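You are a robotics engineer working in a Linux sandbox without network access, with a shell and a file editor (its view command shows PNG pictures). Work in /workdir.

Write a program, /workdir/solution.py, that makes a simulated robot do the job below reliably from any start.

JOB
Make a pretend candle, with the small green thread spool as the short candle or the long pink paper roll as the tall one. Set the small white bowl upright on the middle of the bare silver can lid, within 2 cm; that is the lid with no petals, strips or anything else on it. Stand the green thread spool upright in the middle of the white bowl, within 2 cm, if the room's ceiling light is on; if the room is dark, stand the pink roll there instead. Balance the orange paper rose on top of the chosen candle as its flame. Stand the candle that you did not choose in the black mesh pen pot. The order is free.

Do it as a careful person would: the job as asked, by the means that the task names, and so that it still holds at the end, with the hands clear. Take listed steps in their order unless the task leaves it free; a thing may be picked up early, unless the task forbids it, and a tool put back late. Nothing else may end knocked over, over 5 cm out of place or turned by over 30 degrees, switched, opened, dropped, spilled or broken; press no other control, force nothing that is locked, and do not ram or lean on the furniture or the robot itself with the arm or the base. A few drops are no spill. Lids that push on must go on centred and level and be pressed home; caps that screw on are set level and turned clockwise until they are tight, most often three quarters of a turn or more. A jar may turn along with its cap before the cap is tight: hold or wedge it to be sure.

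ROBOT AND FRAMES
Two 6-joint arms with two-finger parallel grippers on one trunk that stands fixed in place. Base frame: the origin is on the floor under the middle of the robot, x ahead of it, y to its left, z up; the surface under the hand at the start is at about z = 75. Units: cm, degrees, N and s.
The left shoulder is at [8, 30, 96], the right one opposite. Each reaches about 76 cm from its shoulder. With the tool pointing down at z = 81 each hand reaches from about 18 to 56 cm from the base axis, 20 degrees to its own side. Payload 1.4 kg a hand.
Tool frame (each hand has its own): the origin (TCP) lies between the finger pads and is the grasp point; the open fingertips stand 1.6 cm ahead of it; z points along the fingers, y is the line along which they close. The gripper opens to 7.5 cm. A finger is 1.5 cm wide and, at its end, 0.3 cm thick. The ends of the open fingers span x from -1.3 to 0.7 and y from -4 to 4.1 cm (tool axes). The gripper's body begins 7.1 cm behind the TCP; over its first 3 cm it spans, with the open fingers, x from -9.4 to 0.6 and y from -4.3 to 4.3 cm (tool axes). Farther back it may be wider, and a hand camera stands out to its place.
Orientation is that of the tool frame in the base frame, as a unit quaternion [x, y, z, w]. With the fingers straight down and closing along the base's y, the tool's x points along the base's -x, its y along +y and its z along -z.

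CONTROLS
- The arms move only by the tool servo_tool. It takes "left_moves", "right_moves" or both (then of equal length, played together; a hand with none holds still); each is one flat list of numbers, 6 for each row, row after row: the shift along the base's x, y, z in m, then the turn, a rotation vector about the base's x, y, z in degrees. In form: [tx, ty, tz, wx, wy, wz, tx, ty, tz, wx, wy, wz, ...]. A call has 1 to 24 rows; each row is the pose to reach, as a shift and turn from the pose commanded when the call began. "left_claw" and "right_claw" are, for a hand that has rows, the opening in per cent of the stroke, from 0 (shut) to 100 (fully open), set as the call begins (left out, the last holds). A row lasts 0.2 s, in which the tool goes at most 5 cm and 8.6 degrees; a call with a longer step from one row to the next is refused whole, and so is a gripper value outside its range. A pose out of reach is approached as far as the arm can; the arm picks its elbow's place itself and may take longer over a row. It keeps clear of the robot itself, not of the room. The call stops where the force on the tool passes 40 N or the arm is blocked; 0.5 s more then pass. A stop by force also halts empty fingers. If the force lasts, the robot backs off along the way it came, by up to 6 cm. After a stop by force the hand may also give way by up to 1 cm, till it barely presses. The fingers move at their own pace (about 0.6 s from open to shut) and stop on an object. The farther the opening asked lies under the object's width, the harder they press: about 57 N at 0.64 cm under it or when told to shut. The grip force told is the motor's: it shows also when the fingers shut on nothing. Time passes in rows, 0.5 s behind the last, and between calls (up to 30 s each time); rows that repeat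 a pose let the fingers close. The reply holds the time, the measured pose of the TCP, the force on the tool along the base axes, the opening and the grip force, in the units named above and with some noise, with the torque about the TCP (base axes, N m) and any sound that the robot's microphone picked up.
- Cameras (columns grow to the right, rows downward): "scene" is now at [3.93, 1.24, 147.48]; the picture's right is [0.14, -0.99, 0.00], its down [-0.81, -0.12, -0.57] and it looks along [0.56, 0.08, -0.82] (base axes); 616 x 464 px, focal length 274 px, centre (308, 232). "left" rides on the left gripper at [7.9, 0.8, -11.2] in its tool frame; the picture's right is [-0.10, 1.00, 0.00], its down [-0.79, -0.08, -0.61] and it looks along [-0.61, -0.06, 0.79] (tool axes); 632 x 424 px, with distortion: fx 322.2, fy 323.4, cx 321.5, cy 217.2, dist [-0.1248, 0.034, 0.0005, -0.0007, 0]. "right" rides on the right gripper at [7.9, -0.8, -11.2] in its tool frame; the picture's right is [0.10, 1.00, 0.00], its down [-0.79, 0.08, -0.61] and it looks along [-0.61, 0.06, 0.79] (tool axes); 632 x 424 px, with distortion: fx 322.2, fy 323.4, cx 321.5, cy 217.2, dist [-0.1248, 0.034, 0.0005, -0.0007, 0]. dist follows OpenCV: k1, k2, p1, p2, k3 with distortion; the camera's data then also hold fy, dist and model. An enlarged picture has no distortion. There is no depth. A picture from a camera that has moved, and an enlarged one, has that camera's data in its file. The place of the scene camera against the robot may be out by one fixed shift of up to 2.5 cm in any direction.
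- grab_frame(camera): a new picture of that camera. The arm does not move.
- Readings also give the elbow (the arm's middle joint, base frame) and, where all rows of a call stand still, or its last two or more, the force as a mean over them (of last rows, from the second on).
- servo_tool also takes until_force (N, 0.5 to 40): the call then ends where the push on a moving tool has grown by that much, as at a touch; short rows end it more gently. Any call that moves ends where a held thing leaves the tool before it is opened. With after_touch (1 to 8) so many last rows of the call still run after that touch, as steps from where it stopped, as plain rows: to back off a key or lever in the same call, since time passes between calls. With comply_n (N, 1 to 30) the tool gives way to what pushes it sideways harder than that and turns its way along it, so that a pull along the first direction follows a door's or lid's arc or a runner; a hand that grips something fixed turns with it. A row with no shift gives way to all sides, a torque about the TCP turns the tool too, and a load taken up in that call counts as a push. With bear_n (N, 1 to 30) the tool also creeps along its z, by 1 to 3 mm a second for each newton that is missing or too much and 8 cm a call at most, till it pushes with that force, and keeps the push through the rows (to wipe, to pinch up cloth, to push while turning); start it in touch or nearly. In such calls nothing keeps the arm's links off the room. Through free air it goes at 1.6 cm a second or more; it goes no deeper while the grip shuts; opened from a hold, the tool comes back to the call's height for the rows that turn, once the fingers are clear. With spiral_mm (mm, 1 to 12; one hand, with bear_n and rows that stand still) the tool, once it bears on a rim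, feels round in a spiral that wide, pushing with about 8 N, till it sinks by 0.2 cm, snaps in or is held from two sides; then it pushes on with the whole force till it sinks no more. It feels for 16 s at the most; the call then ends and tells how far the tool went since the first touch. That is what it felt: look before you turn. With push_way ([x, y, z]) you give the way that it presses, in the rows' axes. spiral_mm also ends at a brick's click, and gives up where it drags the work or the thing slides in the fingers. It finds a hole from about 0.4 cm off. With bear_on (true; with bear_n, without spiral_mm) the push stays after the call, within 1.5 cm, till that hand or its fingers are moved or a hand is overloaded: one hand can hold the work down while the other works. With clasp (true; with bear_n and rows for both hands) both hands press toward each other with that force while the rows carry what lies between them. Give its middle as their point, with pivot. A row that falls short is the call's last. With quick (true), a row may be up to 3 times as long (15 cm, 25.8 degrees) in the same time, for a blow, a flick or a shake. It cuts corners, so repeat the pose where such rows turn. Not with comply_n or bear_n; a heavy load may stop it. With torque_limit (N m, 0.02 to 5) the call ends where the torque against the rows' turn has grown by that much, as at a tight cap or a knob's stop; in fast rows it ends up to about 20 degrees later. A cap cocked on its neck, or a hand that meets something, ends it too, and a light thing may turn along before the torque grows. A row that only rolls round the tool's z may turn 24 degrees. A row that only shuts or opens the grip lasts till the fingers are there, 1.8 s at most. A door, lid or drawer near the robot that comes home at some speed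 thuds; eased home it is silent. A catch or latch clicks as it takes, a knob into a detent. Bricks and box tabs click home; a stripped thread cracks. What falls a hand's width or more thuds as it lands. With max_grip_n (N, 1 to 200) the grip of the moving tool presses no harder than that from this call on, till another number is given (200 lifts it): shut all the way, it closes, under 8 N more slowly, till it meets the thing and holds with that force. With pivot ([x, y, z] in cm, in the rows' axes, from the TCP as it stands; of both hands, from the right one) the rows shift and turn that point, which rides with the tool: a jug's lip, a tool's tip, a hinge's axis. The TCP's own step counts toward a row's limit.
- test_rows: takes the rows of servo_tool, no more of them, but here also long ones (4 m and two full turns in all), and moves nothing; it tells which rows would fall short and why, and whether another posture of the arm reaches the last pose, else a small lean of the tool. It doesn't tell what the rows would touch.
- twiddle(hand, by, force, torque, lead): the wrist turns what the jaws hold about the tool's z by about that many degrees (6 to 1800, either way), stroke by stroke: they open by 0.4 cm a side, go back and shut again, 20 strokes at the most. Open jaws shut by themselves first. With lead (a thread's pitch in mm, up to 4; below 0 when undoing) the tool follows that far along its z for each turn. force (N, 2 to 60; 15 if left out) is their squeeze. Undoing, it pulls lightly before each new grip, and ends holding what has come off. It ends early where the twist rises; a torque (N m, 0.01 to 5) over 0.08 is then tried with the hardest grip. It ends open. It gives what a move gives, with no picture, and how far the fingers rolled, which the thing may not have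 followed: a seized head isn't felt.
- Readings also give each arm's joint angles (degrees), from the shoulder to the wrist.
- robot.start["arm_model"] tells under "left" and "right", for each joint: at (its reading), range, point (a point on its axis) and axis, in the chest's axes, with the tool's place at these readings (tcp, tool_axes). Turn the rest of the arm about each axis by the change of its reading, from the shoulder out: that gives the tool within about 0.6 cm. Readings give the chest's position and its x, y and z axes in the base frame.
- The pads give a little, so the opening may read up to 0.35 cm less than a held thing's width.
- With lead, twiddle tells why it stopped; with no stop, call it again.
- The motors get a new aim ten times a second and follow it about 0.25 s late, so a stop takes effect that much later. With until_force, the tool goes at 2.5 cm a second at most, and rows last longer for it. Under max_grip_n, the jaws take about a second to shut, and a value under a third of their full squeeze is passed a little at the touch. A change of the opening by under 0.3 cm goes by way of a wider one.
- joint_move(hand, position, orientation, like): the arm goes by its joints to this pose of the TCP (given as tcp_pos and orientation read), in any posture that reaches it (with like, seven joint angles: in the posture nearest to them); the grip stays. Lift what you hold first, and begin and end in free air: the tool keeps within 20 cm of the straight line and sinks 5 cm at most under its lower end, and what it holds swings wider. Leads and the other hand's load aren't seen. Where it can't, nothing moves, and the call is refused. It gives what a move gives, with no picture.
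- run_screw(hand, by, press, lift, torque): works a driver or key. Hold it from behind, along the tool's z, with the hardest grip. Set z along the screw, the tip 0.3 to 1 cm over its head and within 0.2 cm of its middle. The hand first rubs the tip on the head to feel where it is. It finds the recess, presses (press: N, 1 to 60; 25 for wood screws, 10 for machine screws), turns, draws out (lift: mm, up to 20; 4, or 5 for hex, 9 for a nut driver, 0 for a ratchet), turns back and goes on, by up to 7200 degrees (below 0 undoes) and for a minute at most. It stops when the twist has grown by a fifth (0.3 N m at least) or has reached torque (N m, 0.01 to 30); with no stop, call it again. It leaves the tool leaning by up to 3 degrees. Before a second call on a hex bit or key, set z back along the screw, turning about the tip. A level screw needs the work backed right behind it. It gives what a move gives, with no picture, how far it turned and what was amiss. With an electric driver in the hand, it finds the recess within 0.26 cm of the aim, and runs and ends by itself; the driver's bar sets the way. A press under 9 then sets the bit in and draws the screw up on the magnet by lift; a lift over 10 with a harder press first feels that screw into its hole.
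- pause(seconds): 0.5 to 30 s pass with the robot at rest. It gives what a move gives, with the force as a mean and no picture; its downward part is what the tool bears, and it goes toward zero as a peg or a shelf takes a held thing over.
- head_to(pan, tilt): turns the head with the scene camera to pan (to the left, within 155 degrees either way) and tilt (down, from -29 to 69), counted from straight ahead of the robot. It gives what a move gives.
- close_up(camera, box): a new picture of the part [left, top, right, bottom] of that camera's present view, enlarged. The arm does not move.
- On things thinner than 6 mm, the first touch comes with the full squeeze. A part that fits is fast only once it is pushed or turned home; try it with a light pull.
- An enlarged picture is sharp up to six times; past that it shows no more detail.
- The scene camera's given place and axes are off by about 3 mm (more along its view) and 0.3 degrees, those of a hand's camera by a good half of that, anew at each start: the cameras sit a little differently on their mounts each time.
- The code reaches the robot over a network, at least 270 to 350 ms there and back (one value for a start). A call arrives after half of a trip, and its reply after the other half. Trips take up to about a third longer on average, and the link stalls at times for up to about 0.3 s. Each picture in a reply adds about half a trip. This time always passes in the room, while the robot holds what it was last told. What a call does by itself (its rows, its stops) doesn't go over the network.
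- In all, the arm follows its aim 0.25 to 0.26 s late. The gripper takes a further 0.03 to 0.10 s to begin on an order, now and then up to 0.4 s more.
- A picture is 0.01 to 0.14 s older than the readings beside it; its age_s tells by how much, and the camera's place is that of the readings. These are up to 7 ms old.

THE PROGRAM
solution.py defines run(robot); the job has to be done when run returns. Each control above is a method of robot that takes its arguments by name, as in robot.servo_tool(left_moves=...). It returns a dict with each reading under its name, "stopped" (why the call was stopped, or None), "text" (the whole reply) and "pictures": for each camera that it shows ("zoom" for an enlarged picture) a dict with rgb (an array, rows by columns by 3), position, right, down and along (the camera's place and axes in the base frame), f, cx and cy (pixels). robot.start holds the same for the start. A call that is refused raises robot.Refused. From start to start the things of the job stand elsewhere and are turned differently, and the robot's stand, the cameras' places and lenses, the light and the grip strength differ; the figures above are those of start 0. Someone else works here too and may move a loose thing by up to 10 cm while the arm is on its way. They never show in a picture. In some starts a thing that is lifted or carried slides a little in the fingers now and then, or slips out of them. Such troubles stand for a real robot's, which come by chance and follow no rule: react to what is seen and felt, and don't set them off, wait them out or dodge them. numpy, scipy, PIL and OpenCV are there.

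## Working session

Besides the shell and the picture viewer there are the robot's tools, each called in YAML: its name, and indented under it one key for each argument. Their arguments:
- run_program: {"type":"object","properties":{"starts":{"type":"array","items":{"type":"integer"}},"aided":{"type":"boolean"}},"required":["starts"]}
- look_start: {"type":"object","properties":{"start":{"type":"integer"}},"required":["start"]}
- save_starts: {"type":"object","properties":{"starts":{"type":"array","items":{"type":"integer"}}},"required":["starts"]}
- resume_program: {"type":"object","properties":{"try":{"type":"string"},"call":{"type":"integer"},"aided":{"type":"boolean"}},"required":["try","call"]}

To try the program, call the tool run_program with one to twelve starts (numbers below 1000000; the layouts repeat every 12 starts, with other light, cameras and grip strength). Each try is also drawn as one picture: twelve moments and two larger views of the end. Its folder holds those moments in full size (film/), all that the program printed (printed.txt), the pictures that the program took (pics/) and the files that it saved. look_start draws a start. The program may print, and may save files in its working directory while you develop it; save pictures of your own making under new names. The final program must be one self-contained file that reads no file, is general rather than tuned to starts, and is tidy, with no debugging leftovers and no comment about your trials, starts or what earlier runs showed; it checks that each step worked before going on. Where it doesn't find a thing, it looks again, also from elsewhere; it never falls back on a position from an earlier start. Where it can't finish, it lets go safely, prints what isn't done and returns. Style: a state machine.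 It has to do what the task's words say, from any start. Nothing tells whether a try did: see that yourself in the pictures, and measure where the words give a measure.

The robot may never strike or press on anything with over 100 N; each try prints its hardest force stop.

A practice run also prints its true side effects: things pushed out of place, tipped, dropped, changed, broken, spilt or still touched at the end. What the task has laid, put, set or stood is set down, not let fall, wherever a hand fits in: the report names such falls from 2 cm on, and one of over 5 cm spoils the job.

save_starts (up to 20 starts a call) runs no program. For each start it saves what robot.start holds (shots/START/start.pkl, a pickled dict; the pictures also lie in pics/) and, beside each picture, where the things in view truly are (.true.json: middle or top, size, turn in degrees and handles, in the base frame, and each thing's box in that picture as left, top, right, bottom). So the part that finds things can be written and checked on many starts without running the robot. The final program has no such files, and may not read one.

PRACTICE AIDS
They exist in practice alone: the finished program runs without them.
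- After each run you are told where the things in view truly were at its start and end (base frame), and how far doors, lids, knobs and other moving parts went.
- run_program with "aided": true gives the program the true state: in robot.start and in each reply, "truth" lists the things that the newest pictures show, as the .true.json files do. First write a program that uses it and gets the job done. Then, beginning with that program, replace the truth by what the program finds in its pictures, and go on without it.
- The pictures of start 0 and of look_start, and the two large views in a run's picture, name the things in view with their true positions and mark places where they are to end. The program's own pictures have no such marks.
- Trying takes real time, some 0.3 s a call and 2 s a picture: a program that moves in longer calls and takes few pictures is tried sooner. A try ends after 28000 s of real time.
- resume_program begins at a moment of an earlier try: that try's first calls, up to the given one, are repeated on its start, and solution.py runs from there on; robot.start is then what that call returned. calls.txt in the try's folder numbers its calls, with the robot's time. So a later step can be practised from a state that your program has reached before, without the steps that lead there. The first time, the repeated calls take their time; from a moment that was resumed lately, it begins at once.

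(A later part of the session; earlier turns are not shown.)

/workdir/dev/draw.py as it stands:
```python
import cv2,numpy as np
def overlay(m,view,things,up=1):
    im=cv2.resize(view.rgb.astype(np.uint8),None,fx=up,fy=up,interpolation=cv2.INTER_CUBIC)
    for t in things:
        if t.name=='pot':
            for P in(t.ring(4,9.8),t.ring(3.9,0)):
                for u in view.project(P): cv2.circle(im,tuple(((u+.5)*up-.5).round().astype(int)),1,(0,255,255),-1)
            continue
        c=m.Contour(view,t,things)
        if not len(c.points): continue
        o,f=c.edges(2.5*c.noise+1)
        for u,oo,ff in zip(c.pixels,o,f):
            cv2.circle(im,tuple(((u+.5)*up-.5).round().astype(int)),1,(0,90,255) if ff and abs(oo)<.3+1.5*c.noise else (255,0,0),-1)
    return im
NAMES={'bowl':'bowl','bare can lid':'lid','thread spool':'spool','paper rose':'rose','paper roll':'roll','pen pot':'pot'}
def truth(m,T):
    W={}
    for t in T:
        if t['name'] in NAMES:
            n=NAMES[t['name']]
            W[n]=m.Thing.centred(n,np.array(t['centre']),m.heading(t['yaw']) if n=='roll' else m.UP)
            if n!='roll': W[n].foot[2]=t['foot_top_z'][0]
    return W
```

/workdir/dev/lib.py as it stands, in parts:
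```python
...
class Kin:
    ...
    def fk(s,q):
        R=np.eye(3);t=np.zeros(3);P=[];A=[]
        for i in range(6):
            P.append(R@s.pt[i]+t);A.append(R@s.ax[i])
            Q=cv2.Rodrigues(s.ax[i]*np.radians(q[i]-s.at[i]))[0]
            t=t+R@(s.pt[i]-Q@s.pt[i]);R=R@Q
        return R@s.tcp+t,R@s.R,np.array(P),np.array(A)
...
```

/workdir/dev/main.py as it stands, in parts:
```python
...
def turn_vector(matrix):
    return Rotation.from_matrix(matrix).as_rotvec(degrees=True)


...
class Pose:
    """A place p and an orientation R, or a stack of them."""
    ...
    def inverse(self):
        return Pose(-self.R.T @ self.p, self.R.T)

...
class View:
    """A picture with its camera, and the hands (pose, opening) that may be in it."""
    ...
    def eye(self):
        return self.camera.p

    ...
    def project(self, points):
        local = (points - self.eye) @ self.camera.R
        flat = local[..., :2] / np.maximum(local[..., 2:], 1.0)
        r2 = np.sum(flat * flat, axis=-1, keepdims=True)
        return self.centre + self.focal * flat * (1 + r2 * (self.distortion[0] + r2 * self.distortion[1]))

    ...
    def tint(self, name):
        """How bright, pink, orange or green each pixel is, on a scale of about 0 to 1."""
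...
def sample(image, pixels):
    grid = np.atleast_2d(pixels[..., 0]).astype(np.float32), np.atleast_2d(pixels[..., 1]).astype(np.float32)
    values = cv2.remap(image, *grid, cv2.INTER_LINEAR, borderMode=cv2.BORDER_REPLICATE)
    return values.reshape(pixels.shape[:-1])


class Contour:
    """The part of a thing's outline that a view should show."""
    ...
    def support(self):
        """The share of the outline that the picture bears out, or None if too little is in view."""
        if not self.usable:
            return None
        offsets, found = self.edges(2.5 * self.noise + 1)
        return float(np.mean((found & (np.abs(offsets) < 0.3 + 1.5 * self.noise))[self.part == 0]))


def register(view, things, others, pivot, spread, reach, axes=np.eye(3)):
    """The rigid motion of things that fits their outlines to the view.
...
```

```bash
cd /workdir; cat > dev/t6.py <<'E'
import sys,pickle,time; sys.path.insert(0,'/workdir/dev')
import main as m, numpy as np
from draw import *
from lib import Kin
from scipy.spatial.transform import Rotation as Rot
np.set_printoptions(suppress=True,linewidth=200)
I=m.Pose(np.zeros(3),np.eye(3))
T=truth(m,pickle.load(open('runs/009_start0/log.pkl','rb'))[0]['truth'])
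S0=pickle.load(open('shots/0/start.pkl','rb'))
for s in (12,24):
  L=pickle.load(open(f'runs/006_start{s}/log.pkl','rb'))
  D={'left':[],'right':[]}
  for e in L:
    if e['cam']=='scene': continue
    h=e['cam']; st=e['state']; P=m.Pose(np.array(st[h+'_tcp_pos']),Rot.from_quat(st[h+'_orientation']).as_matrix())
    things=[t for t in T.values() if t.name!='pot']
    err=I
    for k,reach in enumerate((4,1)):
        v=m.View(e['pic'],err,[(err@P,st[h+'_gripper_width'])])
        mo=m.register(v,things,list(T.values()),(err@P).p,(1,1,1,4,4,4),reach)
        err=mo.inverse()@err
    v=m.View(e['pic'],err,[(err@P,st[h+'_gripper_width'])])
    su={t.name:(lambda s:s and round(s,1))(m.Contour(v,t,things).support()) for t in things}
    q=np.array(st[h+'_joint angles'])[[0,1,3,4,5,6]]
    print(s,h[0],q.round(0),((err@P).p-P.p).round(1),m.turn_vector(err.R).round(1),(P.R.T@m.turn_vector(err.R)).round(1),[x for x in su.values() if x is not None])
    if sum(1 for x in su.values() if x and x>.7)>=3: D[h].append((q,(err@P).p-P.p,m.turn_vector(err.R)))
  for h in D:
    if len(D[h])<3: continue
    K=Kin(S0['arm_model'][h],np.array(S0['chest position'])); A=[];b=[]
    for q,dp,dr in D[h]:
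        p,R,Pt,Ax=K.fk(q); A.append(np.r_[np.radians(np.cross(Ax,p-Pt).T)*3,Ax.T]); b.append(np.r_[dp*3,dr])
    A=np.concatenate(A);b=np.concatenate(b); x=np.linalg.lstsq(A,b,rcond=None)[0]
    print(h,'dq',x.round(1),'res',((A@x-b).reshape(-1,6).std(0)/[3,3,3,1,1,1]).round(2),'const',(b.reshape(-1,6).std(0)/[3,3,3,1,1,1]).round(2))
E
python3 dev/t6.py
```

```text
12 l [ 0. 27. 93. 60. 90. -0.] [ 0.4 -0.2 -0.5] [-0.6 -0.2  0.2] [ 0.5 -0.2 -0.2] [1.0, 1.0, 0.9, 0.7, 0.8]
12 l [ 7. 26. 80. 74. 90.  7.] [ 0.5  0.1 -0.5] [-0.6 -0.2  0.5] [ 0.6 -0.2 -0.5] [1.0, 1.0, 0.8, 0.7, 0.6]
12 l [23. 37. 67. 75. 90. -2.] [ 0.2 -0.1 -0.4] [ 0.  -0.6  0.6] [-0.3 -0.6 -0.6] [1.0, 1.0, 0.6, 1.0]
12 l [23. 40. 78. 62. 90. -2.] [ 0.3  0.  -0.3] [-0.2 -0.1  0.3] [ 0.2 -0.2 -0.3] [1.0, 1.0, 0.8, 1.0]
12 l [23. 39. 69. 74. 90. -2.] [ 0.3 -0.1 -0.5] [-0.  -0.7  0.5] [-0.3 -0.7 -0.5] [1.0, 1.0, 0.7, 1.0, 1.0]
12 l [26. 39. 70. 56. 90.  0.] [ 0.3  0.5 -0.8] [-2.  -0.7 -0.5] [ 1.6 -1.5  0.1] [1.0, 1.0, 1.0, 1.0]
12 l [29. 39. 70. 45. 92.  3.] [ 0.2  0.1 -0.2] [-0.1 -0.  -0.1] [ 0.1 -0.1  0. ] [1.0, 0.9, 1.0]
12 l [29. 43. 78. 34. 92.  4.] [ 0.4  0.2 -0.4] [-1.2  0.  -0.9] [ 1.3 -0.5  0.3] [1.0, 1.0, 1.0]
12 l [ 31.  39.  69.  73.  90. -39.] [ 0.1  0.  -0.4] [-0.5 -0.2  0.7] [-0.  -0.5 -0.7] [1.0, 1.0, 0.7, 1.0, 0.7]
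12 l [23. 38. 67. 76. 91. 52.] [ 0.2  0.2 -0.5] [-0.3 -0.6 -0.2] [ 0.6 -0.4  0.1] [1.0, 1.0, 1.0, 0.9]
12 l [20. 30. 80. 70. 91. 90.] [-0.1  0.1 -0.5] [ 0.5 -1.   0. ] [ 0.7 -0.8 -0.1] [1.0, 1.0, 0.4, 1.0]
12 l [22. 38. 66. 76. 89. -2.] [ 0.3 -0.  -0.4] [ 0.1 -0.6  0.7] [-0.3 -0.5 -0.7] [1.0, 1.0, 0.6, 1.0]
12 l [-16.  18.  81.  82.  90. -17.] [ 0.5  0.  -0.4] [-0.7 -0.4  0.2] [ 0.7 -0.4 -0.2] [1.0, 1.0, 0.9, 0.7, 0.7]
12 r [29. 39. 54. 87. 90.  9.] [-0.2 -0.3 -0.1] [-0.3 -0.6 -0.8] [ 0.5 -0.4  0.8] [1.0, 1.0, 0.8, 0.8, 0.5]
12 r [34. 48. 44. 88. 90.  8.] [-0.3 -0.3 -0.1] [-0.4 -0.9 -0.8] [ 0.8 -0.6  0.8] [1.0, 1.0, 0.8, 0.8, 0.8]
12 r [40. 66. 30. 84. 90.  5.] [-0.1 -0.6 -0.1] [ 0.  -0.7 -0.9] [ 0.4 -0.6  0.9] [1.0, 0.8, 1.0]
12 r [33. 57. 42. 57. 90. -2.] [-0.3 -0.2 -0.4] [-0.2 -0.8 -0.1] [ 0.6 -0.5 -0.2] [1.0, 0.9, 1.0]
12 r [ 38.  65.  18.  88.  88. -26.] [ 0.2 -0.5 -0.2] [ 0.   0.1 -0.3] [-0.   0.   0.3] [1.0, 1.0, 0.8, 0.9, 0.6]
12 r [ 38.  64.  20.  87.  89. -15.] [-0.  -0.6 -0.3] [ 0.2 -0.3 -0.5] [ 0.1 -0.3  0.5] [1.0, 0.8, 0.9, 0.8]
12 r [ 39.  64.  23.  87.  89. -12.] [ 0.  -0.6 -0.3] [ 0.3 -0.2 -0.5] [ 0.  -0.4  0.5] [1.0, 0.8, 0.9, 0.9]
left dq [-0.3  0.2  0.7 -1.4 -0.3 -0.1] res [0.18 0.17 0.13 0.63 0.32 0.42] const [0.16 0.16 0.13 0.61 0.3  0.45]
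right dq [-0.3 -1.7  3.6 -1.8  0.3  0.2] res [0.09 0.22 0.15 0.25 0.33 0.31] const [0.17 0.15 0.09 0.25 0.32 0.27]
24 l [ 0. 27. 93. 60. 90. -0.] [ 0.   0.1 -0.2] [-0.3  0.2  0.1] [ 0.3  0.2 -0.1] [1.0, 1.0, 0.9, 0.6, 0.9]
24 l [ 7. 26. 81. 74. 90.  7.] [-0.   0.3 -0.3] [-0.3  0.1  0.5] [ 0.3  0.1 -0.5] [1.0, 1.0, 0.9, 0.7, 0.6]
24 l [23. 37. 67. 75. 90. -2.] [-0.1  0.3 -0.1] [ 0.3 -0.3  0.7] [-0.5 -0.1 -0.7] [1.0, 1.0, 0.6, 1.0]
24 l [23. 40. 78. 62. 90. -2.] [ 0.   0.4 -0. ] [0.2 0.1 0.3] [-0.2  0.2 -0.3] [1.0, 1.0, 0.9, 1.0]
24 l [23. 40. 68. 74. 90. -2.] [-0.   0.3 -0.2] [ 0.5 -0.3  0.6] [-0.5 -0.1 -0.6] [1.0, 1.0, 0.8, 1.0, 1.0]
24 l [26. 38. 70. 56. 90.  1.] [-0.1  0.8 -0.5] [-1.4 -0.3 -0.5] [ 1.2 -0.8  0.2] [1.0, 1.0, 1.0, 0.9]
24 l [29. 38. 70. 45. 92.  4.] [-0.2  0.5 -0.1] [ 0.3  0.5 -0.1] [-0.   0.6  0.1] [1.0, 0.9, 0.9]
24 l [29. 43. 78. 33. 92.  4.] [ 0.   0.5 -0.3] [-0.7  0.3 -0.8] [ 1.1 -0.   0.4] [1.0, 1.0, 1.0]
24 l [ 31.  40.  68.  74.  90. -39.] [ 0.1  0.4 -0.1] [ 0.1 -0.2  0.7] [-0.3  0.  -0.7] [1.0, 1.0, 0.8, 1.0, 0.7]
24 l [22. 37. 68. 75. 91. 51.] [-0.4  0.  -0.3] [ 0.4 -0.4  0.2] [-0.1 -0.5 -0.2] [1.0, 1.0, 0.0, 1.0, 1.0]
24 l [20. 30. 80. 70. 91. 90.] [-0.5 -0.1 -0.2] [ 0.5 -0.7  0. ] [ 0.5 -0.7 -0.1] [1.0, 1.0, 0.2, 1.0]
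24 l [22. 37. 67. 75. 90. -2.] [-0.1  0.3 -0.2] [ 0.5 -0.3  0.7] [-0.6 -0.1 -0.7] [1.0, 1.0, 0.7, 1.0]
24 l [-16.  18.  81.  82.  90. -17.] [ 0.1  0.4 -0.1] [-0.3  0.   0.2] [ 0.3  0.  -0.2] [1.0, 1.0, 0.9, 0.6, 0.7]
24 r [30. 39. 53. 87. 90. 10.] [-0.2 -0.2 -0.1] [ 0.1 -0.4 -1. ] [ 0.1 -0.4  0.9] [1.0, 1.0, 0.8, 0.8, 0.6]
24 r [33. 46. 46. 88. 90.  9.] [-0.4 -0.2 -0.1] [ 0.  -0.9 -0.9] [ 0.4 -0.8  0.9] [1.0, 1.0, 0.8, 0.9, 0.8]
24 r [39. 68. 26. 86. 90.  4.] [-0.1 -0.5 -0.2] [ 0.5 -0.6 -0.9] [-0.1 -0.8  0.9] [1.0, 0.9, 1.0]
24 r [33. 56. 44. 56. 90. -2.] [-0.5 -0.3 -0.4] [ 0.3 -1.  -0.2] [ 0.4 -1.   0.1] [1.0, 0.9, 1.0, 0.6]
24 r [ 38.  65.  18.  87.  88. -26.] [ 0.2 -0.5 -0.3] [ 0.5  0.2 -0.4] [-0.4 -0.4  0.5] [1.0, 1.0, 0.9, 0.9, 0.9]
24 r [ 38.  65.  17.  89.  89. -15.] [-0.  -0.5 -0.2] [ 0.8 -0.1 -0.6] [-0.3 -0.7  0.7] [1.0, 0.9, 0.9, 0.9]
24 r [ 38.  64.  22.  87.  89. -12.] [ 0.  -0.6 -0.3] [ 0.8 -0.1 -0.7] [-0.4 -0.7  0.7] [1.0, 0.8, 0.9, 1.0]
left dq [-0.4 -0.4  1.1 -0.7 -0.  -0.2] res [0.21 0.21 0.14 0.56 0.34 0.46] const [0.18 0.23 0.13 0.55 0.33 0.45]
right dq [-0.4 -1.8  3.9 -2.1 -0.1  0.3] res [0.13 0.23 0.17 0.29 0.42 0.23] const [0.2  0.15 0.09 0.29 0.42 0.26]
```

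```bash
cd /workdir; cat > dev/t7.py <<'E'
import sys,pickle,time; sys.path.insert(0,'/workdir/dev')
import main as m, numpy as np
from draw import *
I=m.Pose(np.zeros(3),np.eye(3)); R=[]
for s in (1,6,11):
    L=pickle.load(open(f'runs/009_start{s}/log.pkl','rb'))
    print(s,[(t['name'],t.get('centre')) for t in L[0]['truth'] if t['name'] in('bowl','hot glue stick','glue gun','water bowl')])
    v=m.View(L[0]['pic'],I); b=v.tint('bright'); c=v.tint('colourful')
    pts=np.array([[x,y,75.] for x in range(28,56,2) for y in range(-30,31,2)])
    lev=np.median(m.sample(b,v.project(pts))); print(lev,np.median(m.sample(c,v.project(pts))))
    mask=(np.abs(np.log((b+.02)/(lev+.02)))>0.5)|(c>0.3)
    im=v.rgb.astype(np.uint8); im2=im.copy(); im2[mask]=(255,0,255)
    R.append(np.hstack([cv2.resize(i[50:330,60:560],None,fx=1.7,fy=1.7) for i in(im,im2)]))
cv2.imwrite('pics/a.png',np.vstack(R)[...,::-1])
E
python3 dev/t7.py
```

```text
1 [('bowl', [48.0, 34.3, 76.9]), ('water bowl', [39.0, 56.0, 77.8])]
0.2646284 0.088887885
6 [('bowl', [44.0, 26.0, 76.9]), ('water bowl', [34.0, 51.0, 77.8]), ('glue gun', [67.1, 35.4, 83.8])]
0.3011648 0.0874058
11 [('bowl', [42.9, 37.6, 76.9]), ('water bowl', [34.0, 61.0, 77.8]), ('glue gun', [67.1, 45.4, 83.8])]
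0.2659242 0.09677589
```

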